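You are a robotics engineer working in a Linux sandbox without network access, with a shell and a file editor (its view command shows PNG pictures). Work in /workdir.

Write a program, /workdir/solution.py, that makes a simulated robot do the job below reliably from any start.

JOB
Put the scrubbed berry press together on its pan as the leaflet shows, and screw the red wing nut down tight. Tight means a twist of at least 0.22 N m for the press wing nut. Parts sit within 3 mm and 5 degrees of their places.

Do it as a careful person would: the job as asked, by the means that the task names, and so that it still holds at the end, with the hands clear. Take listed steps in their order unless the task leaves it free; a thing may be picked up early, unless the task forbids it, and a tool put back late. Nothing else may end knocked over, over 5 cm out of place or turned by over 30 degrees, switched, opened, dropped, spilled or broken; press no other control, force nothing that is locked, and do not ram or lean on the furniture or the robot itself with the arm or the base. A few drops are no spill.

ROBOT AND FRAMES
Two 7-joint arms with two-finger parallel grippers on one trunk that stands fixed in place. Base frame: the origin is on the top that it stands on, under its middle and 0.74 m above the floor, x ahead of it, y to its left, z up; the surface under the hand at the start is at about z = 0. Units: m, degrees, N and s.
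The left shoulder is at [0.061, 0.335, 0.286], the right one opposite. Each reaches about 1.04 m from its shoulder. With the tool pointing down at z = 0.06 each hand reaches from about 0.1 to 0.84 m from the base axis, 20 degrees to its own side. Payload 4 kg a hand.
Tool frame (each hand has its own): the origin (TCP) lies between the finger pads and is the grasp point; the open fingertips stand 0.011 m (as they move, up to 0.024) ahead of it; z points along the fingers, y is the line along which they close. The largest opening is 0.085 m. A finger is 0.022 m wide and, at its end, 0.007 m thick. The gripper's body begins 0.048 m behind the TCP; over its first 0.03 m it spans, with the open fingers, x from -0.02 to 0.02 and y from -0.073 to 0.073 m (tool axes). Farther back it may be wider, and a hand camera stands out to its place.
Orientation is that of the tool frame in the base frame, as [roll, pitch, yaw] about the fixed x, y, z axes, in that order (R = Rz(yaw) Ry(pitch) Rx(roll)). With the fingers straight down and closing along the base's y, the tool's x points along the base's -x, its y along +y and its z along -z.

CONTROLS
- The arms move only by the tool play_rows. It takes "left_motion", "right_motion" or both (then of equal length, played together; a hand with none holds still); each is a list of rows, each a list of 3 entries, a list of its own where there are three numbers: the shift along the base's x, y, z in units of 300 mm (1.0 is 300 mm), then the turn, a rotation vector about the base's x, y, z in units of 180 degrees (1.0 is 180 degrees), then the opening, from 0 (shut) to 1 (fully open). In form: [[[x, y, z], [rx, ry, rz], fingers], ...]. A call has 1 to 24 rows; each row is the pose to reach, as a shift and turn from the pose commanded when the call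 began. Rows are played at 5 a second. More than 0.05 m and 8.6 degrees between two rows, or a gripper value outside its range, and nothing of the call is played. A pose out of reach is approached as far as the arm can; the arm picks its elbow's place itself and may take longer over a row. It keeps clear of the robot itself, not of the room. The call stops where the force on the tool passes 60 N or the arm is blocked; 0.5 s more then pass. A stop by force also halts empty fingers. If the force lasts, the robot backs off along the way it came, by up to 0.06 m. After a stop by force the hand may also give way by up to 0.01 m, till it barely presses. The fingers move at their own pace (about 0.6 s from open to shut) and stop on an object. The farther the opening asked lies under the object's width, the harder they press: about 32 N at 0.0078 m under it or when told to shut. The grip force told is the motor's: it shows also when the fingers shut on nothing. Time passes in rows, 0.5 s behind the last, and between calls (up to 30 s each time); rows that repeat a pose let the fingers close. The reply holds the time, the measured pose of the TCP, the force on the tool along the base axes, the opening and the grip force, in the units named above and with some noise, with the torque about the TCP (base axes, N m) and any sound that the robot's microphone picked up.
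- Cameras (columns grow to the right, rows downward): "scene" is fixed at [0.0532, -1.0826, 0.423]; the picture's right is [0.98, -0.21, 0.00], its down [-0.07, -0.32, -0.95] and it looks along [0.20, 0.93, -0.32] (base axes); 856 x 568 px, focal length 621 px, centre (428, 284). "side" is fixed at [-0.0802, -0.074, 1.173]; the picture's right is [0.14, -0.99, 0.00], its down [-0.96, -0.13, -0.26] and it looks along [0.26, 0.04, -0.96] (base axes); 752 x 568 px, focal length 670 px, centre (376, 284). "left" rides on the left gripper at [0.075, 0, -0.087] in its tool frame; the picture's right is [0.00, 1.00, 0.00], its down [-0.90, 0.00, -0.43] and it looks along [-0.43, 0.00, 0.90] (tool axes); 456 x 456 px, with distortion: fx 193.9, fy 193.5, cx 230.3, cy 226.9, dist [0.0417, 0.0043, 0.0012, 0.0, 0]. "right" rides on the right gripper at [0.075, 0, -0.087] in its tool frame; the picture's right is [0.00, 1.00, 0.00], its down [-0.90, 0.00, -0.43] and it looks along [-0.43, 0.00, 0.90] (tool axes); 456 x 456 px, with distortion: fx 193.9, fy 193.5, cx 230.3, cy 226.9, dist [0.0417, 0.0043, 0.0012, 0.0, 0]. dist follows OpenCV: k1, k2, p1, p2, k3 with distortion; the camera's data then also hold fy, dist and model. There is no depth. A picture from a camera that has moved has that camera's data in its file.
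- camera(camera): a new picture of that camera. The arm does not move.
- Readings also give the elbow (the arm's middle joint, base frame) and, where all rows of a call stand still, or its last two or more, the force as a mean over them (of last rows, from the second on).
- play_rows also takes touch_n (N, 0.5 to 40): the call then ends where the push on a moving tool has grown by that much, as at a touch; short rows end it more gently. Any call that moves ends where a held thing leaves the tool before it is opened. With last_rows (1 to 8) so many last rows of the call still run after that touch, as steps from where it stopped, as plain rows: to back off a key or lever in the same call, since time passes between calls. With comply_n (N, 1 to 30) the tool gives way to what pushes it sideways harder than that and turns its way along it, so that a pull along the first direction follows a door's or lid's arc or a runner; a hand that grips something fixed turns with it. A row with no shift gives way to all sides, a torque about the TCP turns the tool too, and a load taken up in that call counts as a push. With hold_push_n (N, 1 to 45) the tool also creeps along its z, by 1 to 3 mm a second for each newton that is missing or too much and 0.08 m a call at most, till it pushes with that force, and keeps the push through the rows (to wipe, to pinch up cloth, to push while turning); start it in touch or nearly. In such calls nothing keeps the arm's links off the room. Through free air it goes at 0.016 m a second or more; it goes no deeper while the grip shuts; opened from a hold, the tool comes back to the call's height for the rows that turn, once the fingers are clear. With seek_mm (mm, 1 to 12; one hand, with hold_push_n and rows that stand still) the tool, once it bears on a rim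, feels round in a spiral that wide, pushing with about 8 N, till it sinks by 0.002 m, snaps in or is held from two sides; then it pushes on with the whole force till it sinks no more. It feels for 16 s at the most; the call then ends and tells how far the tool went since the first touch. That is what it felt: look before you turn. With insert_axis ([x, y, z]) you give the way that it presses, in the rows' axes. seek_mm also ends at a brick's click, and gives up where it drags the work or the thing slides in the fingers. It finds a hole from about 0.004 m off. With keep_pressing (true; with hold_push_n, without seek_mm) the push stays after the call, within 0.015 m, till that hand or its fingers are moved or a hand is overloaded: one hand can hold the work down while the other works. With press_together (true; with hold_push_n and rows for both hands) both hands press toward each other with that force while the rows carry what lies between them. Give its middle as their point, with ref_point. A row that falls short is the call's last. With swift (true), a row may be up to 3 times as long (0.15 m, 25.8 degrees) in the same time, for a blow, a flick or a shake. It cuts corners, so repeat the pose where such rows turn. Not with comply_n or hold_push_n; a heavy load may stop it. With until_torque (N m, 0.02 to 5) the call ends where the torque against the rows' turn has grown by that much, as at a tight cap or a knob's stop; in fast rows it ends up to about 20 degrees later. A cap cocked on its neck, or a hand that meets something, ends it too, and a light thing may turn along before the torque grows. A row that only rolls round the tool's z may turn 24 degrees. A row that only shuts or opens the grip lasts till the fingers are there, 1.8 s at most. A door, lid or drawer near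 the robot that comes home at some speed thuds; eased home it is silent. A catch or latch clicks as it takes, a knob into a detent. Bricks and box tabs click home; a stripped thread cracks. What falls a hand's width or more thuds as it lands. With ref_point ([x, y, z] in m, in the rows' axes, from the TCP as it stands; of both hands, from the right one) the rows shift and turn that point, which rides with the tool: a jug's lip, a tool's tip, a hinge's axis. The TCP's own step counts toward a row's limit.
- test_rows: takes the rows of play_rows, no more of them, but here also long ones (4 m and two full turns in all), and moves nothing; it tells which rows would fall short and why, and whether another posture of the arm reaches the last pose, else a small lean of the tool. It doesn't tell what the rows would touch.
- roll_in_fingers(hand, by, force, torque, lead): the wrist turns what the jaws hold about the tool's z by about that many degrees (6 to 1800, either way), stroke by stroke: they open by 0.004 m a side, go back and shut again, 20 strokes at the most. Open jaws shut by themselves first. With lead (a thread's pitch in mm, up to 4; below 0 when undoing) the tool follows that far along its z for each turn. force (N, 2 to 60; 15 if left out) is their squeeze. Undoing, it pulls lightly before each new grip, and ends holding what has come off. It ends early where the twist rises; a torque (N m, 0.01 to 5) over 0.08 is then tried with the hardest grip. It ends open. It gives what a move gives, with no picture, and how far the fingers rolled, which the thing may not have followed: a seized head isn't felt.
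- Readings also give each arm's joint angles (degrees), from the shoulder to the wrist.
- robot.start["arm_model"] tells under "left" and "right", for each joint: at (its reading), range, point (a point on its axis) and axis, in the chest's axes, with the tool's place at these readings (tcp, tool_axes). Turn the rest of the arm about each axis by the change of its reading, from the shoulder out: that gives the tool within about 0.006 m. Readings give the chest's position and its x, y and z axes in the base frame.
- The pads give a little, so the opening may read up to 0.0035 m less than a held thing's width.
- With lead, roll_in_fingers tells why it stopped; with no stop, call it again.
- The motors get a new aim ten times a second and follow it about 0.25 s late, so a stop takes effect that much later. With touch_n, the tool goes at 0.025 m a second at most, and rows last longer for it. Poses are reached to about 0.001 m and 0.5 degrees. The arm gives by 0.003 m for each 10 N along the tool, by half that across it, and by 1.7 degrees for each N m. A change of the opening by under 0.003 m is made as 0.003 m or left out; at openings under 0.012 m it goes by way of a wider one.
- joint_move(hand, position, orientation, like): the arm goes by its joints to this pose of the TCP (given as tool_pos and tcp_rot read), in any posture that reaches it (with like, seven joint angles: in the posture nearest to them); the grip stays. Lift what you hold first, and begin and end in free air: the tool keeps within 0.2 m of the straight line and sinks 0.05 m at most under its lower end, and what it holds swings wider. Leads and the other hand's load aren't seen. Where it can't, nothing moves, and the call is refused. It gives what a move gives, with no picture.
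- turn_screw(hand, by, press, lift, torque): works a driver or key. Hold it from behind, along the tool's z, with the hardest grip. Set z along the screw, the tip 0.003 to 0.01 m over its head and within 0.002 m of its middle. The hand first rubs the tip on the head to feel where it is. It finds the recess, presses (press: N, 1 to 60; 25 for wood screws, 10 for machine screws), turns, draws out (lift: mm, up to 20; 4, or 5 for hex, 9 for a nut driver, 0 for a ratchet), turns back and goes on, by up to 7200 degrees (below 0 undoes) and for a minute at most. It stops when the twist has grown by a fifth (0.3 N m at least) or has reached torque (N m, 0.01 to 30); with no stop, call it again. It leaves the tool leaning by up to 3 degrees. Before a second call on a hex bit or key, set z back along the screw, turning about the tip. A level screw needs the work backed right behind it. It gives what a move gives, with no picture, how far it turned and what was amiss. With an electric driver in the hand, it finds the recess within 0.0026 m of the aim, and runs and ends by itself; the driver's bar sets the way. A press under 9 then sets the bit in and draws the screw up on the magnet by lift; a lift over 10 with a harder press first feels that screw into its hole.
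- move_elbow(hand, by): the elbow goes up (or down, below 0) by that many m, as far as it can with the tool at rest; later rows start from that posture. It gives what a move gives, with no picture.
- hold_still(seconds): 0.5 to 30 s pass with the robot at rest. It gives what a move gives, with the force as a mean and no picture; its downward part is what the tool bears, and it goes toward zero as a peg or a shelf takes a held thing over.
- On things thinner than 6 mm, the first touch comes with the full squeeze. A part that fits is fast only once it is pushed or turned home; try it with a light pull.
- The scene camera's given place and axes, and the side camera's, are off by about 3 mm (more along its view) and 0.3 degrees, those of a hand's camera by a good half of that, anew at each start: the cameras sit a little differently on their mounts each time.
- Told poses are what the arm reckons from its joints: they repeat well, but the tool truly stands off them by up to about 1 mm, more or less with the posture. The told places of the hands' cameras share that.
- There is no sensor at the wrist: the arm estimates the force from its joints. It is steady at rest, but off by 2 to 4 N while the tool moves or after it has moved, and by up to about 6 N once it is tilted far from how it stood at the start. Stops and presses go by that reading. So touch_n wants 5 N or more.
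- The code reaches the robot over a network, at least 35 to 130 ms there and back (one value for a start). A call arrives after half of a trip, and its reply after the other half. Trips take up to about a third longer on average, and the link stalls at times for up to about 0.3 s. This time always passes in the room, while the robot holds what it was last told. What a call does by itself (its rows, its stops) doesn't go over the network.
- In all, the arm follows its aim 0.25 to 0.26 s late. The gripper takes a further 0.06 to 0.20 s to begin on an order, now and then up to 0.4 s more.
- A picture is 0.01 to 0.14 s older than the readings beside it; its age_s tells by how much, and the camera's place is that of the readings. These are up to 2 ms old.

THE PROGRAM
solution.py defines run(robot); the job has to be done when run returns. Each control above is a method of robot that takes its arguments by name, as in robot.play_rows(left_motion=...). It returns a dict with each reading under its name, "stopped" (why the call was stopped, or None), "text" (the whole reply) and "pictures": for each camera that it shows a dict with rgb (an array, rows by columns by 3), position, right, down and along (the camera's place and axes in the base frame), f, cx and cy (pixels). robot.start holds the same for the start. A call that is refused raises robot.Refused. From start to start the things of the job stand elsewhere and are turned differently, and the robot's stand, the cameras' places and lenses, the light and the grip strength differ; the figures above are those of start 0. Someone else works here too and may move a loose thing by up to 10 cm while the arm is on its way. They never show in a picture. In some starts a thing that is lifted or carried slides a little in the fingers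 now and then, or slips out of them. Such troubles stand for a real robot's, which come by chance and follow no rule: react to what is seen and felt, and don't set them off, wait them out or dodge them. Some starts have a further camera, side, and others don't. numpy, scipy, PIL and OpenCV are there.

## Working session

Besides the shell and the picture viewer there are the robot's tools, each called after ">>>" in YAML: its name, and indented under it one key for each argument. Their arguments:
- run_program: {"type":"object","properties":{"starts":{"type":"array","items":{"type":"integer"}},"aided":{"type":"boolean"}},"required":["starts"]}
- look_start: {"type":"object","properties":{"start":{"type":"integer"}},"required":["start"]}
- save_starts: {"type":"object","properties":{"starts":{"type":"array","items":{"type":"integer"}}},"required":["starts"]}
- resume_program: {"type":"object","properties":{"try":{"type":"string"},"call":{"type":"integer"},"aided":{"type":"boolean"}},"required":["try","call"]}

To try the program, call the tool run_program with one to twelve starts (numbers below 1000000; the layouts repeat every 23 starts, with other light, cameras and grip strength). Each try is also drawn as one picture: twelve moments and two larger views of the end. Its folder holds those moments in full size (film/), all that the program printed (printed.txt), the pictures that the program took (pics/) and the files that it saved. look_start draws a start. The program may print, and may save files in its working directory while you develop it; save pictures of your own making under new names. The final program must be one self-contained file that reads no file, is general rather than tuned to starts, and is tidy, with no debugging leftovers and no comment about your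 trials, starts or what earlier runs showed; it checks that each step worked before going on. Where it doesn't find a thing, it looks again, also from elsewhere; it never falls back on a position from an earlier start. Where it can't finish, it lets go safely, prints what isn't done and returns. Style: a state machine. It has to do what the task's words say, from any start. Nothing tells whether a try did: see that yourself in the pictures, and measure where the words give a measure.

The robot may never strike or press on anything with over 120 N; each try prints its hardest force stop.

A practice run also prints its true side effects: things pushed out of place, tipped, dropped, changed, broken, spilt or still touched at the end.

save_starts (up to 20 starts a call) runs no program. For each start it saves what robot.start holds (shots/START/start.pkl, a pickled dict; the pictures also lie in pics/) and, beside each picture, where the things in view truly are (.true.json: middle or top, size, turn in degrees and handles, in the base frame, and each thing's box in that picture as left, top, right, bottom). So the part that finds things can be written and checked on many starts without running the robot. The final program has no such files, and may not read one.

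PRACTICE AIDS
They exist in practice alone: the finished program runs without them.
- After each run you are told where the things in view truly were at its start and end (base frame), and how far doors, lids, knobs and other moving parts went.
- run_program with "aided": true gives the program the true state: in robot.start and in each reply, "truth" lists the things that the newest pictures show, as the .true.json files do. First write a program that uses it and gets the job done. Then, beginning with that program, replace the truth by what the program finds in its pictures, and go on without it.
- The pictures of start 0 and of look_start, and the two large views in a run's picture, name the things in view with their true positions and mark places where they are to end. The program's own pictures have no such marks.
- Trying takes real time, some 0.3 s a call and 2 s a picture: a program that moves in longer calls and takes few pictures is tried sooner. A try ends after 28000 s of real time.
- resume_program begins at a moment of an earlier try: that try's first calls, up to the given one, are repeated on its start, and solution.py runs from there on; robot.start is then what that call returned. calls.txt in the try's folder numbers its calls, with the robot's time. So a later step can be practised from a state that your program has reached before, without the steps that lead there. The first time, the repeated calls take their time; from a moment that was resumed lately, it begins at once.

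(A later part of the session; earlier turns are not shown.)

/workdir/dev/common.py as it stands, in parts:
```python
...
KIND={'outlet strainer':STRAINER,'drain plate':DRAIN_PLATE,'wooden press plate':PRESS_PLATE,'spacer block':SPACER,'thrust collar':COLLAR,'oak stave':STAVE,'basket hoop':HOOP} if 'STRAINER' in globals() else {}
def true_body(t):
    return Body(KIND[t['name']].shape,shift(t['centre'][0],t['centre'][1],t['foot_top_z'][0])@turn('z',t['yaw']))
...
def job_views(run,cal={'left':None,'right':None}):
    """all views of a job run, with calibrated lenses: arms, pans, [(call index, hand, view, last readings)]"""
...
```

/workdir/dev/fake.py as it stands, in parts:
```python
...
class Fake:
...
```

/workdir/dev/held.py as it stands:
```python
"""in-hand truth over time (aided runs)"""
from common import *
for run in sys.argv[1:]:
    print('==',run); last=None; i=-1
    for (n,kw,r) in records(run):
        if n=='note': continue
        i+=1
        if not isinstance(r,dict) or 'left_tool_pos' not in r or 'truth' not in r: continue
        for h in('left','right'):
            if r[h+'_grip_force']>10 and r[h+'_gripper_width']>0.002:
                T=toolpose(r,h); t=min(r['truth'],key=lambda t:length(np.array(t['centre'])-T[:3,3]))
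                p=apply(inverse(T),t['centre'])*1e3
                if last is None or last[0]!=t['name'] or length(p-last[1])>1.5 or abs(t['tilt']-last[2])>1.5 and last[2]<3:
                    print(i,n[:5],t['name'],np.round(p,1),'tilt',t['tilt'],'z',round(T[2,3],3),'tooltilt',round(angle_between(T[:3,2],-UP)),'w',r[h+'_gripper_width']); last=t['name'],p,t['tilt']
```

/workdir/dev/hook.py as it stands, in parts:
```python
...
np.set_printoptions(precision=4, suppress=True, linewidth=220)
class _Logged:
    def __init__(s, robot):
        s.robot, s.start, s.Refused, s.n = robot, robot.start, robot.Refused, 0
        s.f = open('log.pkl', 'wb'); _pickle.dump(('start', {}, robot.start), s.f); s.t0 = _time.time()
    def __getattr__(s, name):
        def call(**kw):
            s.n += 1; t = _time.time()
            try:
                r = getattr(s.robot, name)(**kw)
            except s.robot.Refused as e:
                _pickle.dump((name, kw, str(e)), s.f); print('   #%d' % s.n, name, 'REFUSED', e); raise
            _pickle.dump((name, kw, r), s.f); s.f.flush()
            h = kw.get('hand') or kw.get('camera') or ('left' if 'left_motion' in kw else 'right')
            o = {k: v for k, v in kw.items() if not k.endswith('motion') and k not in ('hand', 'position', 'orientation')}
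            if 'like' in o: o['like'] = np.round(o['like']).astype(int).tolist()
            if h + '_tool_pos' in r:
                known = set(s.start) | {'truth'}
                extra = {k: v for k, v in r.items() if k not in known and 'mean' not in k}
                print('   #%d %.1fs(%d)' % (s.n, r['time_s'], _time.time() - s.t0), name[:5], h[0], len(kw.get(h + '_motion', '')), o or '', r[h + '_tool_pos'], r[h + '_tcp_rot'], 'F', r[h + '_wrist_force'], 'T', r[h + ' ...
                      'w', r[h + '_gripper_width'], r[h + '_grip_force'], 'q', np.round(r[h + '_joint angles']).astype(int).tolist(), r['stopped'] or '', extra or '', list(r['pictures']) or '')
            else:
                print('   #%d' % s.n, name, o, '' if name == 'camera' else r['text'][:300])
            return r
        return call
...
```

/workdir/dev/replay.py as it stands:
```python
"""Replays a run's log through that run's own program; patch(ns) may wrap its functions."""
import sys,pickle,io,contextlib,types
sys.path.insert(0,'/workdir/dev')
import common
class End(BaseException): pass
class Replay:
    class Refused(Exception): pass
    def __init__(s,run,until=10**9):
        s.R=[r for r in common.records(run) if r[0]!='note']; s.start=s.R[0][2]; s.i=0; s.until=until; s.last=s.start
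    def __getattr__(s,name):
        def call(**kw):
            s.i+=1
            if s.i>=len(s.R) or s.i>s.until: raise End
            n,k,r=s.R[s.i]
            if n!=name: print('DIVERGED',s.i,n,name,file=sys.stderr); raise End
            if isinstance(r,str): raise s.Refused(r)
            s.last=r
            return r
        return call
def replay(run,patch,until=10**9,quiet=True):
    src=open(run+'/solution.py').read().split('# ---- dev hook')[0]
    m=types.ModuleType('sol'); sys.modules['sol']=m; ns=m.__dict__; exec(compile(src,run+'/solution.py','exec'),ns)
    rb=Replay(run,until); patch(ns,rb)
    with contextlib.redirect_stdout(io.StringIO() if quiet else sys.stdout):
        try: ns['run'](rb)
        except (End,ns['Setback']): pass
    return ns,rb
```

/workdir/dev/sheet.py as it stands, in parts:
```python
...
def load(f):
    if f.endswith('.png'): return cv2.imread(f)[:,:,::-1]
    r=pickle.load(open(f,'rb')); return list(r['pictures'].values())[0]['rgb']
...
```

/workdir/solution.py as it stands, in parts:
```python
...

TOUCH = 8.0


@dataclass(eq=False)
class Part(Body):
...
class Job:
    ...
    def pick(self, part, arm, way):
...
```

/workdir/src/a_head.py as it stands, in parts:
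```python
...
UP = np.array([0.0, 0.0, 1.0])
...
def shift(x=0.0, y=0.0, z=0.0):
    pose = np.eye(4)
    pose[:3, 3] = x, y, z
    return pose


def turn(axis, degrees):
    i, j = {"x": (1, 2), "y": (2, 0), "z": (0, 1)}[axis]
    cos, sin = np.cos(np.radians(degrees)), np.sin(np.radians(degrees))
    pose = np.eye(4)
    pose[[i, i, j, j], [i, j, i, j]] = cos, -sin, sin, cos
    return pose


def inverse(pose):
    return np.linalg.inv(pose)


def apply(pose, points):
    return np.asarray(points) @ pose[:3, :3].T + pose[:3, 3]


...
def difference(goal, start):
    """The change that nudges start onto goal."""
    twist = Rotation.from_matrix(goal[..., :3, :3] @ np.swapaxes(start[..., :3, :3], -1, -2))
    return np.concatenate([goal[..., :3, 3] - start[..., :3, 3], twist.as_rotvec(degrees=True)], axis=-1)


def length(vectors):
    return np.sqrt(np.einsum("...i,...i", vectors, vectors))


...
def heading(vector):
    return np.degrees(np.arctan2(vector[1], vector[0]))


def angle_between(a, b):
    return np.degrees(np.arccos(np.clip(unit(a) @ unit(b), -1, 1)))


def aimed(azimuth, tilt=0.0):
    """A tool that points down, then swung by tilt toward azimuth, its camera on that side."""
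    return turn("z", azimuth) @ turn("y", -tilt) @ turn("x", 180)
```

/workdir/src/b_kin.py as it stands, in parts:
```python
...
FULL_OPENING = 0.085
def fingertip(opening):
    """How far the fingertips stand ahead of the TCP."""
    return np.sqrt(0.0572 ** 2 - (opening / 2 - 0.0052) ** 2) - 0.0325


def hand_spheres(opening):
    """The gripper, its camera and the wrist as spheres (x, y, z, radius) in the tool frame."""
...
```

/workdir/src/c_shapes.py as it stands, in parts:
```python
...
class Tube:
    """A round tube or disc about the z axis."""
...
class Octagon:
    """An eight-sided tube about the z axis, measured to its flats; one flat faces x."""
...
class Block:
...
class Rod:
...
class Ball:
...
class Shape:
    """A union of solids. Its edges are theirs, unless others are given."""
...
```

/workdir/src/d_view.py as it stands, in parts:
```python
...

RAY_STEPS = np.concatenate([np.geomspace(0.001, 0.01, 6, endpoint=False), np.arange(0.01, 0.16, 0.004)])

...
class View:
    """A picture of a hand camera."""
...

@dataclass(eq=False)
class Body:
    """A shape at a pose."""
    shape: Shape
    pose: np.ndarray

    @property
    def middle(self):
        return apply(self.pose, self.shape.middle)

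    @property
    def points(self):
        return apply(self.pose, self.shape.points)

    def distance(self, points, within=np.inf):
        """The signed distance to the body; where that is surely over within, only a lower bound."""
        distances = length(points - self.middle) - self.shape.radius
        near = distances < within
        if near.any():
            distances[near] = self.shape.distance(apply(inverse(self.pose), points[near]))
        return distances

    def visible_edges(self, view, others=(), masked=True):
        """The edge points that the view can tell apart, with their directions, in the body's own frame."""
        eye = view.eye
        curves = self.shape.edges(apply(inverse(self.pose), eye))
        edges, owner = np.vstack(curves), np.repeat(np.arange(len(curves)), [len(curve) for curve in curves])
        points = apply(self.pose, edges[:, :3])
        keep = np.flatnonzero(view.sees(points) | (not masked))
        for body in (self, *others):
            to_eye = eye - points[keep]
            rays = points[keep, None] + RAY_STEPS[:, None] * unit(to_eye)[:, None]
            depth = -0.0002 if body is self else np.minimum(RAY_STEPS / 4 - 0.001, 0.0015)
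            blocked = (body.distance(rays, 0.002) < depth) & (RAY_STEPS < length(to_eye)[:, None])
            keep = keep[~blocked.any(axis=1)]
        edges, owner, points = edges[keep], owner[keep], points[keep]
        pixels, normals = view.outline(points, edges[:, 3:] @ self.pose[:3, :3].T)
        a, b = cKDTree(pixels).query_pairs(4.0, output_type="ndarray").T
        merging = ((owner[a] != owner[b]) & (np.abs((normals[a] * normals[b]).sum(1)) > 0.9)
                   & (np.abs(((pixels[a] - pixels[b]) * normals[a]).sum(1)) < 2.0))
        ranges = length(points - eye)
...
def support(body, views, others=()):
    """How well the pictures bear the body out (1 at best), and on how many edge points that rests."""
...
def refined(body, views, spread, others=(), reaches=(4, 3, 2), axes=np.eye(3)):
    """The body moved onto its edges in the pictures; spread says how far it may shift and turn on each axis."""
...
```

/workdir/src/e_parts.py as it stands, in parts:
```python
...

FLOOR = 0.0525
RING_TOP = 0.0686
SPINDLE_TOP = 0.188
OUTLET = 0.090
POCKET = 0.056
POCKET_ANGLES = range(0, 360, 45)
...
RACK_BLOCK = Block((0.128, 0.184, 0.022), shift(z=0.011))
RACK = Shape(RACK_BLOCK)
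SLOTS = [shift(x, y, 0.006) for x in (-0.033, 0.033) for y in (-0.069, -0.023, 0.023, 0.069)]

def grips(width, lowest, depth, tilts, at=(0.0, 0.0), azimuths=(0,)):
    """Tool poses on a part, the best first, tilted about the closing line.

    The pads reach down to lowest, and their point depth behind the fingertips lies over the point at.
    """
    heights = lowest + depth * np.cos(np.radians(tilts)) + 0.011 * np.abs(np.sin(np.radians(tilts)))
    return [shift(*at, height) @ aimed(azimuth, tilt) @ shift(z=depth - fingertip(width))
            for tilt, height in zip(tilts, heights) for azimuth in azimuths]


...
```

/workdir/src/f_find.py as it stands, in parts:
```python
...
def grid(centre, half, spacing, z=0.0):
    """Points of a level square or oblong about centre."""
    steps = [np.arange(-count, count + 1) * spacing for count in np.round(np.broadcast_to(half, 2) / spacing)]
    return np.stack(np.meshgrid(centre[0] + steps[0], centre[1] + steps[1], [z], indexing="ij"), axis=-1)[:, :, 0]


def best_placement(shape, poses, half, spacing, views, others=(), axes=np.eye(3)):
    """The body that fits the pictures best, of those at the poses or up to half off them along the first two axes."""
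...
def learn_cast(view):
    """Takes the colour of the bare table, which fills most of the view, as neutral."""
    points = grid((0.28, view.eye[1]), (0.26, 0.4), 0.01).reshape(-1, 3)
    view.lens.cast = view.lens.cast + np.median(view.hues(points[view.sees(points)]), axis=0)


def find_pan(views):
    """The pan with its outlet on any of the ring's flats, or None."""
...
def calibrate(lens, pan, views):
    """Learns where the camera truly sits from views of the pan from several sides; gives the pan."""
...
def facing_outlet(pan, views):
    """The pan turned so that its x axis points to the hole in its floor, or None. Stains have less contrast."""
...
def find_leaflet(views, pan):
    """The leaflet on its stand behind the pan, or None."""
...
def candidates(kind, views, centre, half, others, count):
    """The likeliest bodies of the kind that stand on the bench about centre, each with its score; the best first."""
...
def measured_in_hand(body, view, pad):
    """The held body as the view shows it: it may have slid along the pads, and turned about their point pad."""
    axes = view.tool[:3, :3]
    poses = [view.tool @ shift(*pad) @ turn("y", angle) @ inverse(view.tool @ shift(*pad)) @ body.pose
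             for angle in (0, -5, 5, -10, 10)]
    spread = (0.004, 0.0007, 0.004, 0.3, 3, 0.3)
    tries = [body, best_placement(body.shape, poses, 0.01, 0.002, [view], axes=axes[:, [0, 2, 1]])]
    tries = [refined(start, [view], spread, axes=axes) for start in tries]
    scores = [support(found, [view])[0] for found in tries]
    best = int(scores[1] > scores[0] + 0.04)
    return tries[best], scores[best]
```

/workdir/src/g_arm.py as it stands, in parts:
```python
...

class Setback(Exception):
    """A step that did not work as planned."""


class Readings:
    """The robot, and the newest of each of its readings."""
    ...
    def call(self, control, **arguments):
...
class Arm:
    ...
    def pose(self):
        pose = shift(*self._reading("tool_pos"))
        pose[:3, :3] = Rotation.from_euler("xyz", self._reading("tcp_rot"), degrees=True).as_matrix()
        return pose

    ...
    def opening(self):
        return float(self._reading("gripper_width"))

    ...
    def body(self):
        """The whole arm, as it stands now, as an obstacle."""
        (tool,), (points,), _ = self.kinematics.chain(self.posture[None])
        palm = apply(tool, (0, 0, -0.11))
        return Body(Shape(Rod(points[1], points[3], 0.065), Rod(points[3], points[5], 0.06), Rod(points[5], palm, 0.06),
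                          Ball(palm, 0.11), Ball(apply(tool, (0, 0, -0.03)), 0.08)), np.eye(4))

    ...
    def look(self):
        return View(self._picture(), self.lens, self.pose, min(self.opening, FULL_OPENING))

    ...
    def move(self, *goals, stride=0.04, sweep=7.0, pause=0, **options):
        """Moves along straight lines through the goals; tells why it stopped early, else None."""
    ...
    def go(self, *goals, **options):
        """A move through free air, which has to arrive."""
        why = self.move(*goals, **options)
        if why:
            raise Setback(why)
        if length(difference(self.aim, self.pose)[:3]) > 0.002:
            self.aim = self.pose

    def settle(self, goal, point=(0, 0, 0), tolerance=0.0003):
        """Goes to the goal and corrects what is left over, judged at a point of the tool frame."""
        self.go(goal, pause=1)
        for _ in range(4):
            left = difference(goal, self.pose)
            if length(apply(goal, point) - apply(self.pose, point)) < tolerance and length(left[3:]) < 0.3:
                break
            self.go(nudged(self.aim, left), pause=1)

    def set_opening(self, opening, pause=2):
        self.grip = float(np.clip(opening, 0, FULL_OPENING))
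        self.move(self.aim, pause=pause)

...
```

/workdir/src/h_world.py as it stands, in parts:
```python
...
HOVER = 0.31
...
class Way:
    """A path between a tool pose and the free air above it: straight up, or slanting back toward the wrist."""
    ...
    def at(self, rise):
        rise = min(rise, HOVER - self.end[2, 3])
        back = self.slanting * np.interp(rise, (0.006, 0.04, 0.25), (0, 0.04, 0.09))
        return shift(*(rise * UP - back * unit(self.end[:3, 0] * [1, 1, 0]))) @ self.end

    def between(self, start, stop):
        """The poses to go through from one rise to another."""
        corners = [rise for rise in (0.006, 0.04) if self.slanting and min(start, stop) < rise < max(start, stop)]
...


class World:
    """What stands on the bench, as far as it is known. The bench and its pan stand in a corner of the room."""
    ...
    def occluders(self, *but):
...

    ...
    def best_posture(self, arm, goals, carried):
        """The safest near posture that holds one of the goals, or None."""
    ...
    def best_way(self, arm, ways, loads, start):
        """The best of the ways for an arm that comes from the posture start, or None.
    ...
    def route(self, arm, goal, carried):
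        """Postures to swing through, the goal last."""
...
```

View /workdir/v/o.png

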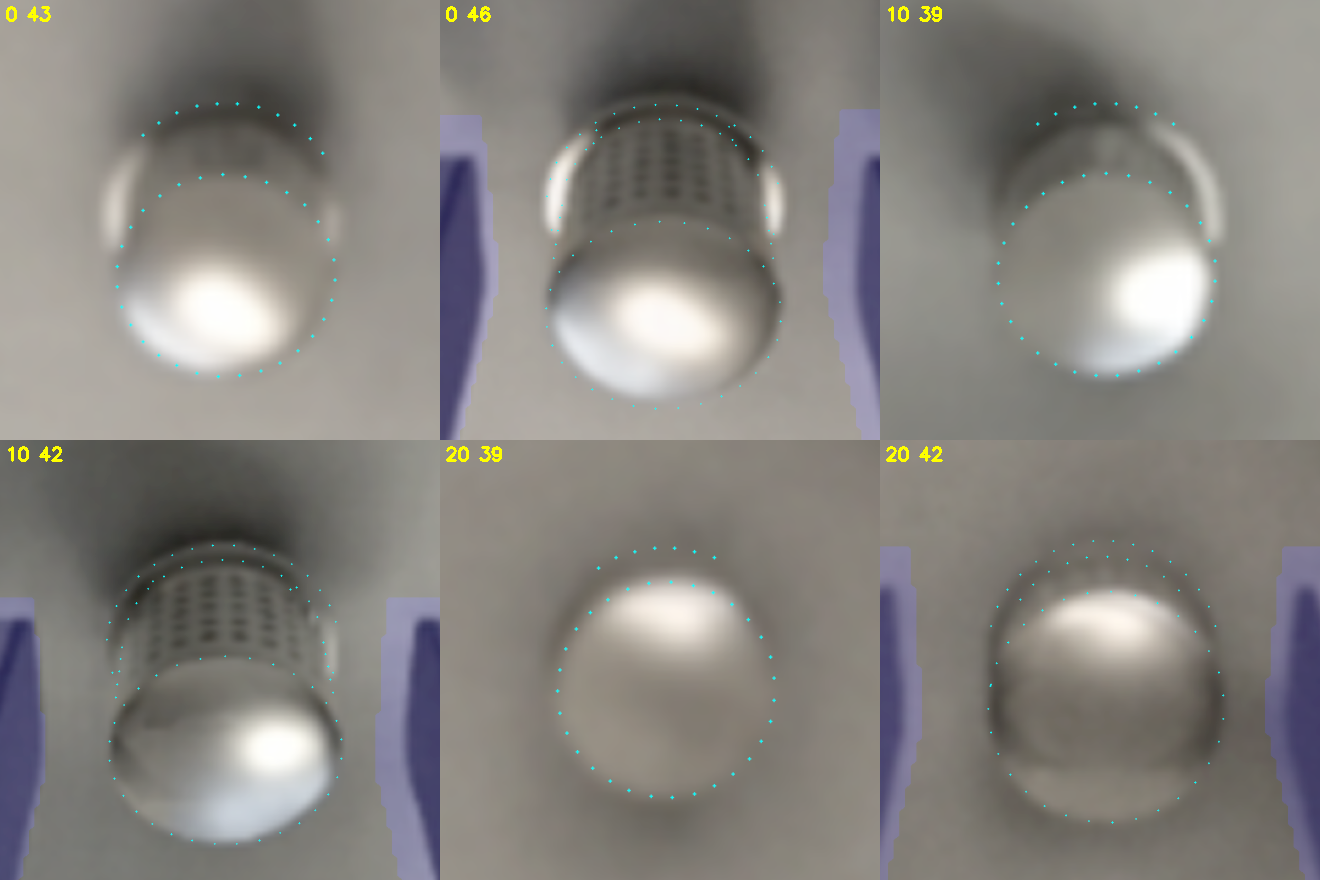

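```bash
cd /workdir
python3 - <<'E'
s=open('src/d_view.py').read()
s=s.replace("np.arange(0.01, 0.16, 0.004)","np.arange(0.01, 0.21, 0.004)")
open('src/d_view.py','w').write(s)

s=open('src/e_parts.py').read()
s=s.replace("FLOOR = 0.0525","FLOOR = 0.055").replace("SPINDLE_TOP = 0.188","SPINDLE_TOP = 0.19")
old=s[s.index('def grips('):]
new='''@dataclass(eq=False)
class Grip:
    """The tool's pose in a part's frame, and the part's width between the pads."""
    pose: np.ndarray
    width: float

    @property
    def pad(self):
        """The middle of the contact, in the tool frame."""
        return 0, 0, fingertip(self.width) - 0.01


def grips(width, lowest, depth, tilts, at=(0.0, 0.0), azimuths=(0,)):
    """Grips on an upright part, tilted about the closing line.

    The pads reach down to lowest, and their point depth behind the fingertips lies over the point at.
    """
    heights = lowest + depth * np.cos(np.radians(tilts)) + 0.011 * np.abs(np.sin(np.radians(tilts)))
    return [Grip(shift(*at, height) @ aimed(azimuth, tilt) @ shift(z=depth - fingertip(width)), width)
            for tilt, height in zip(tilts, heights) for azimuth in azimuths]


@dataclass(eq=False)
class Kind:
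    """A kind of thing, with its grips, the best first.

    Its hue is as View.hues gives it. A turn by period about its z axis leaves it the same (0: any turn).
    A body of the kind counts as seen from the support sure on.
    """
    name: str
    shape: Shape
    hue: tuple
    period: int = 0
    sure: float = 0.5
    grips: list = ()

    @property
    def turns(self):
        return np.array([turn("z", angle) for angle in range(0, 360, self.period or 15)])


METAL = (0.0, 0.0)
STRAINER = Kind(
    "strainer", Shape(Tube(0, 0.0095, 0, 0.012), Tube(0, 0.0145, 0.012, 0.014), Tube(0, 0.0125, 0.014, 0.033)),
    METAL, 0, 0.35, grips(0.025, 0.0165, 0.01, (0, -20, 20, 40, 55, -40)))
DRAIN_PLATE = Kind(
    "drain plate", Shape(Tube(0.00775, 0.045, 0, 0.0035), Tube(0.00775, 0.0115, 0.0035, 0.02)),
    METAL, 0, 0.5, grips(0.023, 0.0045, 0.009, (50, 56, -42, 0, 25)))
PRESS_PLATE = Kind(
    "press plate", Shape(Tube(0.0125, 0.045, 0, 0.016), Tube(0.0125, 0.025, 0.016, 0.03)),
    (0.15, 0.17), 0, 0.55, grips(0.05, 0.017, 0.01, (40, 50, -38, 0, 20)))
SPACER = Kind(
    "spacer", Shape(Tube(0.00775, 0.027, 0, 0.022)),
    (0.26, 0.21), 0, 0.55, grips(0.054, 0.002, 0.01, (40, 25, 50, 0, -35)))
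STAVE = Kind(
    "stave", Shape(Block((0.036, 0.01, 0.095), shift(z=0.0475))),
    (0.2, 0.29), 180, 0.3, grips(0.01, 0.077, 0.009, (0,)) + grips(0.01, 0.072, 0.01, (-20, 20, -35, 35, 50)))
HOOP = Kind(
    "hoop", Shape(Octagon(0.053, 0.065, 0.015, 0.018), Octagon(0.062, 0.065, 0, 0.015),
                  *[Block((0.004, 0.03, 0.026), shift(x, 0, 0.031)) for x in (-0.063, 0.063)]),
    METAL, 180, 0.45, grips(0.004, 0.021, 0.011, (0, 20, -20, 35, -35), (0.063, 0), (90, -90)))
COLLAR = Kind(
    "collar", Shape(Tube(0.00775, 0.022, 0, 0.01)),
    (0.24, 0.9), 0, 0.5, grips(0.044, 0.001, 0.005, (0,)) + grips(0.044, 0.001, 0.012, (35, 50, -35)))
NUT = Kind(
    "wing nut", Shape(Tube(0.0075, 0.0155, 0, 0.03),
                      *[Rod((side * 0.016, 0, 0.021), (side * 0.045, 0, 0.021), 0.0055) for side in (-1, 1)],
                      *[Ball((side * 0.05, 0, 0.021), 0.0095) for side in (-1, 1)]),
    (0.8, 0.08), 180, 0.45, grips(0.031, 0.008, 0.01, (0, 20, -20, 40)))
FULL_RACK = Kind(
    "stave rack", Shape(RACK_BLOCK, *[Block((0.036, 0.01, 0.095), slot @ shift(z=0.0475)) for slot in SLOTS],
                        edges=[edge for edge in RACK_BLOCK.rims if edge[:, 2].min() > 0.02]), (0.19, 0.24), 180)


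@dataclass(eq=False)
class Seat:
    """Where a part is put, in the pan's frame, and the height at which its underside first meets its guide."""
    kind: Kind
    pose: np.ndarray
    entry: float
    any_turn: bool = False


STAVE_TOP = FLOOR + 0.095
# In the leaflet's order.
SEATS = [Seat(STRAINER, shift(OUTLET, 0, FLOOR - 0.012), FLOOR),
         Seat(DRAIN_PLATE, shift(z=FLOOR), SPINDLE_TOP),
         Seat(PRESS_PLATE, shift(z=FLOOR + 0.004), SPINDLE_TOP),
         *[Seat(SPACER, shift(z=FLOOR + 0.034 + 0.022 * below), SPINDLE_TOP) for below in range(3)],
         *[Seat(STAVE, turn("z", angle) @ shift(POCKET, 0, FLOOR) @ turn("z", 90), RING_TOP) for angle in POCKET_ANGLES],
         Seat(HOOP, shift(z=STAVE_TOP - 0.015) @ turn("z", 90), STAVE_TOP),
         Seat(COLLAR, shift(z=FLOOR + 0.1), SPINDLE_TOP),
         Seat(NUT, shift(z=FLOOR + 0.11), SPINDLE_TOP, any_turn=True)]
'''
s=s.replace(old,new)
open('src/e_parts.py','w').write(s)

s=open('src/f_find.py').read()
s=s.replace("spread = (0.004, 0.0007, 0.004, 0.3, 3, 0.3)","spread = (0.003, 0.0003, 0.003, 0.2, 2, 0.2)")
open('src/f_find.py','w').write(s)

s=open('src/g_arm.py').read()
old=s[s.index('    def settle('):s.index('    def set_opening')]
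new='''    def feel(self, *goals, force=TOUCH):
        """A slow move that ends at a touch; tells whether there was one."""
        why = self.move(*goals, stride=0.005, touch_n=force)
        if why and "as much as was asked" not in why:
            raise Setback(why)
        return bool(why)

    def settle(self, goal, point):
        """Comes down onto the goal, as judged at a point of the tool frame.

        Friction makes the joints stop short in a way that repeats, so each correction also comes from above.
        """
        for _ in range(3):
            self.aim, above = self.pose, shift(z=0.006) @ goal
            self.go(above, above, goal, stride=0.012, pause=1)
            if length(apply(goal, point) - apply(self.pose, point)) < 0.0005:
                break

'''
s=s.replace(old,new).replace('''class Setback(Exception)''','''TOUCH = 8.0


class Setback(Exception)''')
open('src/g_arm.py','w').write(s)
E
cat > src/j_job.py <<'E'


# ---------------------------------------------------------------- the job

OPEN_HAND = hand_spheres(FULL_OPENING)
APPROACH_PLAY = 0.02
RELEASE_PLAY = 0.008
SEATED_WITHIN = 0.007
TIGHTENING_TORQUE = 0.45
SETBACKS_PER_SEAT = 10


@dataclass(eq=False)
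class Part(Body):
    kind: Kind = None
    seat: Seat = None

    def spheres(self, hold):
        """The part as spheres in the frame of the tool, which has the pose hold in the part's frame."""
        points = self.shape.points[::len(self.shape.points) // 90 + 1] * [1, 1, 0.95] + [0, 0, 0.001]
        return np.pad(apply(inverse(hold), points), ((0, 0), (0, 1)), constant_values=0.001)


@dataclass(eq=False)
class Task:
    """One trip of a part to a seat. While the part is gripped, hold is the tool's pose in the part's frame."""
    part: Part
    seat: Seat
    arm: Arm
    grip: Grip
    way: Way
    hold: np.ndarray = None


class Job:
    """The state machine. Each state is a method that returns the next state, or raises a Setback."""

    def __init__(self, robot):
        self.readings = Readings(robot)
        self.arms = [Arm(self.readings, hand) for hand in ("left", "right")]
        self.world = self.rack = self.task = self.active = None
        self.parts, self.pans, self.parked = [], {}, {}
        self.setbacks = 0

    def run(self):
        state = self.survey
        while state:
            try:
                state = state()
            except Setback as setback:
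                print(f"Setback in {state.__name__}: {setback}")
                self.setbacks += 1
                state = self.recover if self.setbacks < SETBACKS_PER_SEAT else None

    @property
    def open_seats(self):
        return [seat for seat in SEATS if not any(part.seat is seat for part in self.parts)]

    # ------------------------------------------------------------ getting about

    def travel(self, arm, posture, carried=OPEN_HAND):
        if self.active not in (None, arm):
            self.park(self.active)
        self.active = arm
        for via in self.world.route(arm, posture, carried):
            arm.swing(via)

    def park(self, arm):
        if arm not in self.parked:
            y = arm.side * max(0.3, arm.side * self.world.pan.pose[1, 3] + 0.43)
            goals = np.array([shift(0.3, y, 0.42) @ aimed(azimuth) for azimuth in range(0, 360, 30)])
            self.parked[arm] = self.world.best_posture(arm, goals, OPEN_HAND)
        self.travel(arm, self.parked[arm])
        self.world.resting[arm], self.active = arm.body(), None

    def look_from(self, arms, eye, azimuths=range(0, 360, 30), tilts=(10, 25)):
        """A view from the point eye by the first of the arms that gets there, in a list; else an empty list."""
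        for arm in arms:
            goals = np.array([aimed(azimuth, tilt) for azimuth in azimuths for tilt in tilts])
            goals[:, :3, 3] = eye - goals[:, :3, :3] @ arm.lens.mount[:3, 3]
            posture = self.world.best_posture(arm, goals, OPEN_HAND)
            if posture is not None:
                self.travel(arm, posture)
                return [arm.look()]
        return []

    # ------------------------------------------------------------ planning

    def way_to_seat(self, arm, seat, grip, hold, start):
        turns = STRAINER.turns if seat.any_turn else seat.kind.turns
        ways = [Way(end, False) for end in self.world.pan.pose @ seat.pose @ turns @ hold]
        if seat is SEATS[-1] and angle_between(ways[0].end[:3, 2], -UP) > 12:
            return None
        return self.world.best_way(arm, ways, [(hand_spheres(grip.width + RELEASE_PLAY), ())], start)

    def way_to_part(self, arm, part, grip):
        slants = (False,) if part.kind is STAVE else (False, True)
        ways = [Way(end, slanting) for end in part.pose @ part.kind.turns @ grip.pose for slanting in slants]
        loads = [(hand_spheres(grip.width + APPROACH_PLAY), ()),
                 (part.spheres(grip.pose), (part, self.rack) if part.kind is STAVE else (part,))]
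        return self.world.best_way(arm, ways, loads, arm.posture)

    def free_spots(self, part):
        """Seats on the bare bench, the roomiest and nearest first."""
        centre = self.world.pan.pose[:3, 3]
        points = grid((0.38, 0.0), (0.2, 0.48), 0.04, 0.03).reshape(-1, 3)
        room = np.min([body.distance(points) for body in self.world.occluders(part)], axis=0) - part.shape.radius
        merits = np.minimum(room, 0.1) - 0.05 * length(points - part.middle) - 0.05 * length(points - centre)
        return [Seat(part.kind, inverse(self.world.pan.pose) @ shift(*points[best, :2]), 0.0, any_turn=True)
                for best in np.argsort(-merits)[:4] if room[best] > 0.02]

    def best_task(self, picks, seats):
        """The best of the picks, each (cost, part, arm, grip, way), that also leads to one of the seats, or None."""
        best_cost, best = np.inf, None
        for cost, part, arm, grip, way in sorted(picks, key=lambda pick: pick[0]):
            for seat in seats(part) if cost + 0.4 < best_cost else ():
                onward = self.way_to_seat(arm, seat, grip, grip.pose, way.top)
                if onward and cost + onward.cost < best_cost:
                    best_cost, best = cost + onward.cost, Task(part, seat, arm, grip, way)
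        return best

    # ------------------------------------------------------------ looking

    def sight(self, part, view):
        """Corrects the part's place by the view; tells whether it is still there."""
        others = self.world.occluders(part)
        found = best_placement(part.shape, [part.pose], 0.004, 0.001, [view], others)
        found = refined(found, [view], (0.002, 0.002, 0, 0, 0, 3 * bool(part.kind.period)), others)
        seen = support(found, [view], others)[0] > part.kind.sure
        if seen:
            part.pose = found.pose
        return seen

    def measure(self):
        """Takes the held part's place in the hand from a picture; gives the pan as the same picture shows it."""
        task = self.task
        view = task.arm.look()
        held, _ = measured_in_hand(Body(task.part.shape, view.tool @ inverse(task.hold)), view, task.grip.pad)
        task.hold = inverse(held.pose) @ view.tool
        return refined(self.pans[task.arm], [view], (0.0005, 0.0005, 0.0003, 0, 0, 0.1), self.world.things + [held],
                       reaches=(2.5, 2))

    # ------------------------------------------------------------ the states

    def survey(self):
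        views = [arm.first_view for arm in self.arms]
        for view in views:
            learn_cast(view)
        self.world = world = World(self.arms, find_pan(views))
        centre = world.pan.pose[:3, 3]
        unknown = Body(Shape(Block((0.25, 0.9, 0.27), shift(0.34, 0.1, 0.135))), shift(*centre))
        world.furniture.append(unknown)
        self.park(self.arms[1])
        views = []
        for arm in self.arms:
            outward, near = heading(centre - arm.kinematics.shoulder), []
            for swing, tilt, height, back in ((-110, 0, 0.33, 0.06), (-40, 15, 0.4, 0), (40, 0, 0.33, 0.06), (110, 15, 0.4, 0)):
                azimuth = outward + swing * arm.side
                eye = centre + apply(turn("z", azimuth), (back, 0, height))
                near += self.look_from([arm], eye, azimuth + np.array([-10, 0, 10]), [tilt])
            world.pan = self.pans[arm] = facing_outlet(calibrate(arm.lens, world.pan, near), near)
            views += near
            for x, y in ((-0.15, 0.2), (0.1, 0.2), (0.13, 0.42), (-0.07, 0.45)):
                views += self.look_from([arm], centre + [x, arm.side * y, 0.42])
        world.furniture.remove(unknown)
        world.furniture.append(find_leaflet(views, world.pan))
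        for kind, count in ((FULL_RACK, 1), (PRESS_PLATE, 1), (NUT, 1), (COLLAR, 1), (SPACER, 3), (HOOP, 1),
                            (DRAIN_PLATE, 1), (STRAINER, 1)):
            found = candidates(kind, views, centre + [0.04, 0, 0], (0.4, 0.6), world.occluders(), count + 2)[:count]
            if kind is FULL_RACK:
                self.rack = Body(RACK, found[0][1].pose)
                world.things.append(self.rack)
                parts = [Part(STAVE.shape, self.rack.pose @ slot, STAVE) for slot in SLOTS]
            else:
                parts = [Part(kind.shape, body.pose, kind) for _, body in found]
            self.parts += parts
            world.things += parts
        return self.choose

    def choose(self):
        """Plans the trip that fills the next seat, or else one that puts its part where it can be gripped anew."""
        if not self.open_seats:
            return self.finish
        seat, picks = self.open_seats[0], []
        for part in (part for part in self.parts if part.kind is seat.kind and not part.seat):
            for (rank, grip), arm in itertools.product(enumerate(seat.kind.grips), self.arms):
                way = self.way_to_part(arm, part, grip)
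                if way:
                    picks.append((way.cost + 0.2 * rank + 0.3 * (arm is not self.active), part, arm, grip, way))
        self.task = self.best_task(picks, lambda part: [seat]) or self.best_task(picks, self.free_spots)
        if not self.task:
            raise Setback(f"no grip on the {seat.kind.name}")
        return self.approach

    def approach(self):
        """Brings the open fingers about the part, looking at it on the way."""
        part, arm, way = self.task.part, self.task.arm, self.task.way
        self.travel(arm, way.top)
        hold, rise = inverse(part.pose) @ way.end, max(0.06, 0.135 - way.end[2, 3])
        arm.grip = FULL_OPENING
        arm.go(*way.between(1, rise), pause=1)
        for lower in (0.045, 0.0, 0.0):
            if not self.sight(part, arm.look()):
                arm.go(*way.between(rise, 1))
                return self.search
            way.end, arm.grip = part.pose @ hold, self.task.grip.width + APPROACH_PLAY
            if rise > lower and arm.feel(way.at(rise), *way.between(rise, lower)):
                raise Setback(f"the hand met something on its way to the {part.kind.name}")
            rise = lower
        if length(way.end[:3, 3] - arm.pose[:3, 3]) > 0.001:
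            arm.aim = arm.pose
            arm.go(way.end, pause=1)
        return self.grasp

    def grasp(self):
        task = self.task
        task.arm.set_opening(0)
        if abs(task.arm.opening - task.grip.width) > 0.004:
            raise Setback(f"the {task.part.kind.name} is not between the fingers")
        x, _, z = apply(inverse(task.way.end), task.arm.pose[:3, 3])
        task.hold = inverse(task.part.pose) @ task.way.end @ shift(x, 0, z)
        self.world.things.remove(task.part)
        task.arm.go(*task.way.between(0, 0.04), stride=0.01)
        task.arm.go(*task.way.between(0.04, 1))
        return self.carry

    def carry(self):
        """Brings the held part to just over its guide and lines it up."""
        task, arm, seat = self.task, self.task.arm, self.task.seat
        way = self.way_to_seat(arm, seat, task.grip, task.hold, arm.posture)
        if not way:
            raise Setback(f"no way to the seat of the {seat.kind.name}")
        if seat is SEATS[-1]:
            way.top[6] = np.radians(160)
            way.end = shift(z=way.end[2, 3] - HOVER) @ arm.kinematics.pose(way.top)
        task.way = way
        self.travel(arm, way.top, np.vstack([hand_spheres(task.grip.width), task.part.spheres(task.hold)]))
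        place = seat.pose @ turn("z", heading((inverse(self.world.pan.pose @ seat.pose) @ way.end @ inverse(task.hold))[:2, 0]))
        entry = seat.entry - seat.pose[2, 3]
        arm.go(way.at(entry + 0.04), pause=1)
        for rise in (entry + 0.018, entry + 0.008):
            way.end = self.measure().pose @ place @ task.hold
            arm.settle(way.at(rise), inverse(task.hold)[:3, 3])
        return self.start_thread if seat is SEATS[-1] else self.insert

    def insert(self):
        """Lowers the part until it rests on its seat. Where it catches on a rim, the hand feels for the opening."""
        arm, way = self.task.arm, self.task.way
        for attempt in range(4):
            before = arm.pose[2, 3]
            arm.feel(shift(z=way.end[2, 3] - 0.006 - before) @ arm.aim)
            if arm.pose[2, 3] - way.end[2, 3] < SEATED_WITHIN:
                return self.release
            if attempt < 2:
                arm.seek()
        raise Setback(f"the {self.task.part.kind.name} did not go home")

    def release(self):
        task, arm = self.task, self.task.arm
        task.part.pose = task.way.end @ inverse(task.hold)
        arm.set_opening(task.grip.width + RELEASE_PLAY)
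        task.hold = None
        self.world.things.append(task.part)
        arm.go(shift(z=0.04) @ arm.aim, stride=0.01)
        arm.grip = min(task.grip.width + 0.03, FULL_OPENING)
        arm.go(shift(z=0.03) @ arm.aim, pause=1)
        return self.check

    def check(self):
        """Makes sure from a picture that the part has stayed where it was put."""
        task = self.task
        self.sight(task.part, task.arm.look())
        task.arm.go(task.way.at(1))
        if task.seat in SEATS:
            task.part.seat, self.setbacks = task.seat, 0
        return self.choose

    def start_thread(self):
        arm, way = self.task.arm, self.task.way
        arm.feel(shift(z=way.end[2, 3] - arm.pose[2, 3]) @ arm.aim, force=6)
        return self.screw

    def screw(self):
        task, arm = self.task, self.task.arm
        for stroke in range(24):
            why = arm.twist(np.degrees(arm.posture[6]) + 90, hold_push_n=4, until_torque=TIGHTENING_TORQUE)
            if why:
                break
            arm.set_opening(task.grip.width + 0.012)
            arm.aim = arm.pose
            arm.go(shift(z=0.028) @ arm.aim, stride=0.015)
            arm.twist(-180)
            arm.feel(shift(z=-0.028) @ arm.aim)
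            arm.set_opening(0)
        arm.readings.call("hold_still", seconds=1)
        return self.release

    def search(self):
        """Looks for a part that is not where it was thought to be."""
        part = self.task.part
        if part in self.world.things:
            self.world.things.remove(part)
        centre, views = part.middle * [1, 1, 0], []
        arms = sorted(self.arms, key=lambda arm: arm is not self.task.arm)
        for azimuth in (0, 120, 240):
            views += self.look_from(arms, centre + apply(turn("z", azimuth), (0.07, 0, 0.36)))
        found = candidates(part.kind, views, centre, 0.16, self.world.occluders(), 3)
        if not found or found[0][0] < part.kind.sure:
            self.setbacks = 99
            raise Setback(f"the {part.kind.name} was not found")
        part.pose = found[0][1].pose
        self.world.things.append(part)
        return self.choose

    def recover(self):
        """Takes the hand up into free air, and goes on from what it still holds."""
        task, arm = self.task, self.active
        if not task:
            return None
        held = task.hold is not None and abs(arm.opening - task.grip.width) < 0.004
        if not held:
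            if task.hold is not None:
                task.part.pose, task.hold = arm.pose @ inverse(task.hold), None
            arm.set_opening(task.grip.width + RELEASE_PLAY)
        if arm.pose[2, 3] < HOVER:
            arm.aim = arm.pose
            arm.go(shift(z=HOVER - arm.pose[2, 3]) @ arm.aim, stride=0.015)
        return self.carry if held else self.search

    def finish(self):
        self.park(self.active)
        print("The press is put together and its wing nut is tight.")


def run(robot):
    Job(robot).run()
E
python3 - <<'E'
s=open('/workdir/src/g_arm.py').read()
s=s.replace('''    def set_opening(''','''    def seek(self):
        """Feels round on a rim, pressing down, until the held thing sinks."""
        self.move(self.aim, pause=1, hold_push_n=TOUCH, seek_mm=4, insert_axis=[0, 0, -1])
        self.aim = self.pose

    def twist(self, degrees, sweep=20.0, **options):
        """Rolls the tool about its own z; tells why it stopped early, else None."""
        goals = [self.aim @ turn("z", degrees * share) for share in np.linspace(0, 1, int(abs(degrees) / sweep) + 2)[1:]]
        return self.move(*goals, sweep=sweep, **options)

    def set_opening(''')
open('/workdir/src/g_arm.py','w').write(s)
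s=open('/workdir/dev/hook.py').read()
s=s.replace("""            _pickle.dump((name, kw, r), s.f); s.f.flush()
""","""            _pickle.dump((name, kw, r), s.f); s.f.flush(); _L['r'] = r; _L['n'] = s.n
""").replace("if k not in known and 'mean' not in k}","if k not in known and 'mean' not in k and 'joints allow' not in k}")
s=s.replace("class _Logged:","""_L = {'r': {}, 'n': 0, 'sup': None}
def _wrap(owner, name, after=None, before=None):
    f = owner[name] if isinstance(owner, dict) else getattr(owner, name, None)
    if f is None: return
    def g(*a, **k):
        b = before(*a, **k) if before else None
        out = f(*a, **k)
        if after: after(b, out, *a, **k)
        return out
    g.__name__ = name
    if isinstance(owner, dict): owner[name] = g
    else: setattr(owner, name, g)
def _mm(v): return np.round(np.array(v) * 1e3, 1).tolist()
def _truth(body):
    T = _L['r'].get('truth')
    if not T: return None
    t = min(T, key=lambda t: length(np.array(t['centre']) - body.middle))
    return t if length(np.array(t['centre']) - body.middle) < 0.03 else None
def _err(body, R=np.eye(3)):
    t = _truth(body)
    return ('err', _mm((body.middle - t['centre']) @ R), 'tilt', t['tilt']) if t else ()
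def _sight(b, out, job, part, *a, **k):
    print('@%d sight' % _L['n'], part.kind.name, out, np.round(_L['sup'], 2).tolist(), _mm((part.pose - b)[:2, 3]), *_err(part))
def _inhand(b, out, body, view, *a, **k):
    c = difference(out[0].pose @ shift(*body.shape.middle), body.pose @ shift(*body.shape.middle)).reshape(2, 3) @ view.tool[:3, :3]
    print('@%d inhand' % _L['n'], _mm(c[0]), round(c[1, 1], 1), round(out[1], 2), *_err(out[0], view.tool[:3, :3]))
def _measure(b, out, job):
    print('      pan', _mm((out.pose - job.pans[job.task.arm].pose)[:3, 3]))
def _choose(b, out, job):
    t = job.task
    if t and out and out.__name__ == 'approach':
        print('@%d CHOOSE' % _L['n'], t.part.kind.name, SEATS.index(t.seat) if t.seat in SEATS else 'ASIDE', t.arm.hand, 'grip', t.part.kind.grips.index(t.grip), 'slant', int(t.way.slanting), 'cost', round(t.way.cost, 1), _mm(t.part.pose[:2, 3]), 'cpu', round(_time.process_time()))
def _release(job):
    print('@%d release' % _L['n'], job.task.part.kind.name, 'off', _mm(job.task.arm.pose[:3, 3] - job.task.way.end[:3, 3]))
def _cands(b, out, kind, *a, **k):
    print('@%d found' % _L['n'], kind.name, [(round(float(c[0]), 2), np.round(c[1].pose[:2, 3], 3).tolist()) for c in out])
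if 'Job' in globals():
    _wrap(globals(), 'support', lambda b, out, *a, **k: _L.update(sup=out))
    _wrap(globals(), 'measured_in_hand', _inhand); _wrap(globals(), 'candidates', _cands)
    _wrap(Job, 'sight', _sight, lambda job, part, *a, **k: part.pose.copy()); _wrap(Job, 'measure', _measure); _wrap(Job, 'choose', _choose)
    _wrap(Job, 'release', None, _release); _wrap(Arm, 'seek', lambda *a: print('@%d SEEK' % _L['n'], _L['r'].get('stopped')))
class _Logged:""")
open('/workdir/dev/hook.py','w').write(s)
E
./build.sh dev; cat > dev/plan_all.py <<'E'
"""dry planning over the layouts"""
from fake import *
import io,contextlib
for s in map(int,sys.argv[1:]):
    st=pickle.load(open(f'/workdir/shots/{s}/start.pkl','rb')); f=Fake(st)
    j=Job(f); views=[a.first_view for a in j.arms]
    for v in views: learn_cast(v)
    j.world=w=World(j.arms,find_pan(views)); lf=find_leaflet(views,w.pan)
    if lf: w.furniture.append(lf)
    tr=json.load(open(f'/workdir/shots/{s}/pics/000_left.true.json'))['things']
    j.parts=[Part(KIND[t['name']].shape,true_body(t).pose,KIND[t['name']]) for t in tr]
    S=[p for p in j.parts if p.kind is STAVE]; p=S[0].pose.copy(); p[:3,3]=np.mean([b.pose[:3,3] for b in S],0)*[1,1,0]; j.rack=Body(RACK,p)
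    w.things+=j.parts+[j.rack]; line=f'{s} lf={lf is not None} '; t0=time.time()
    with contextlib.redirect_stdout(io.StringIO()):
        j.park(j.arms[1]); j.park(j.arms[0])
        for n in range(24):
            seat=j.open_seats[0]
            if seat.kind is NUT: break
            try:
                j.choose(); t=j.task; part,arm=t.part,t.arm; j.travel(arm,t.way.top); hold=inverse(part.pose)@t.way.end
                w.things.remove(part); back=j.way_to_seat(arm,t.seat,t.grip,hold,arm.posture); j.travel(arm,back.top,np.vstack([hand_spheres(t.grip.width),part.spheres(hold)])); w.things.append(part)
                line+=f'{seat.kind.name[:3]}:{t.way.cost:.1f}{arm.hand[0]}{part.kind.grips.index(t.grip)}{"s"*t.way.slanting}{"" if t.seat is seat else "[ASIDE]"} '
                part.pose=back.end@inverse(hold)
                if t.seat is seat: part.seat=seat
            except Setback as e:
                line+=f'[{e}] '; part=next(p for p in j.parts if p.kind is seat.kind and not p.seat); part.seat=seat; part.pose=w.pan.pose@seat.pose
    print(line,f.n,round(time.time()-t0),flush=True)
E
(python3 dev/plan_all.py 2 8 15 6 7 > /tmp/a.txt 2>&1 &  python3 dev/plan_all.py 18 16 12 14 > /tmp/b.txt 2>&1; wait); cat /tmp/a.txt /tmp/b.txt
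```

```text
1550 solution.py
2 lf=True [no grip on the strainer] dra:1.0r0 pre:0.9r0 spa:0.5r0 spa:0.6r0 spa:0.6r0 sta:0.6r2 sta:0.7r1 sta:0.7r1 sta:0.6l0 sta:0.6l0 sta:0.6l0 sta:0.8l1 sta:0.7l3 hoo:0.9l0 col:0.8l1  45 25
8 lf=True str:0.7l0 dra:2.0r3s[ASIDE] dra:1.0r0 pre:0.8r0 spa:0.5r0 spa:0.5r0 spa:1.0l0s sta:0.8l1 sta:0.8l1 sta:0.7l3 sta:1.0l1 sta:1.1l1 sta:1.0r1 sta:0.8r1 [no grip on the stave] hoo:1.0l0 col:0.7l1  58 26
15 lf=True str:0.7r0 dra:1.2r4 pre:0.9r0 spa:0.5r0 spa:0.6r0 spa:0.8r0 sta:0.8r0 sta:0.6r0 sta:0.7r0 sta:0.7r0 sta:0.7r1 sta:0.6r1 sta:0.6r1 sta:0.8r1 hoo:1.3l3 col:0.7l1  53 22
6 lf=True str:1.3l0 dra:1.1r0 pre:0.9r0 spa:0.5r0 spa:0.7r0 spa:1.3r0s sta:0.7r0 sta:0.6r0 sta:0.7r0 sta:0.6r2 sta:0.6r2 sta:0.8r1 sta:0.7r1 [no grip on the stave] hoo:1.0l0 col:0.6l1  51 21
7 lf=True str:0.8l0 dra:0.9l4 pre:1.0r0 spa:0.5r0 spa:0.6r0 spa:0.6r0 sta:0.6r0 sta:0.7r0 sta:0.7r1 sta:0.7r0 sta:0.7r0 sta:0.7r0 sta:0.7r1 [no grip on the stave] hoo:1.0l2 col:0.7l1  50 21
18 lf=True str:0.8l1 dra:1.9l4s pre:0.8r0 spa:0.6r0 spa:0.6r0 spa:0.7r0 sta:0.7r0 sta:0.6r0 sta:0.7r0 sta:0.8r0 sta:0.7r1 sta:0.6r1 sta:0.7r1 sta:0.7r1 hoo:0.9l0 col:0.6r1  56 23
16 lf=True str:1.3l2s dra:1.0l0 pre:0.9r0 spa:0.5r0 spa:0.7r1 spa:1.1r3 sta:0.6r0 sta:0.6r0 sta:0.7r0 sta:0.6r0 sta:0.7r1 sta:0.7r1 sta:0.7r1 sta:0.7r2 hoo:2.0l0 col:0.6l1  51 23
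12 lf=True str:0.7l0 dra:1.0l0 pre:0.9r0 spa:0.5r0 spa:0.8r0 spa:1.1r1s sta:0.6r0 sta:0.6r0 sta:0.7r0 sta:0.8r0 sta:0.7r0 sta:0.7r1 sta:0.6r1 [no grip on the stave] hoo:1.0l2 col:0.6r1  50 24
14 lf=True str:0.7r0 dra:1.0r0 pre:0.8r0 spa:0.6r0 spa:0.6r0 spa:0.9l3 sta:0.7l1 sta:0.8l1 sta:1.0l1 sta:0.8l3 sta:1.1l1 sta:1.1r1 sta:1.0r1 [no grip on the stave] hoo:1.1l0 col:0.7r1  60 23
```

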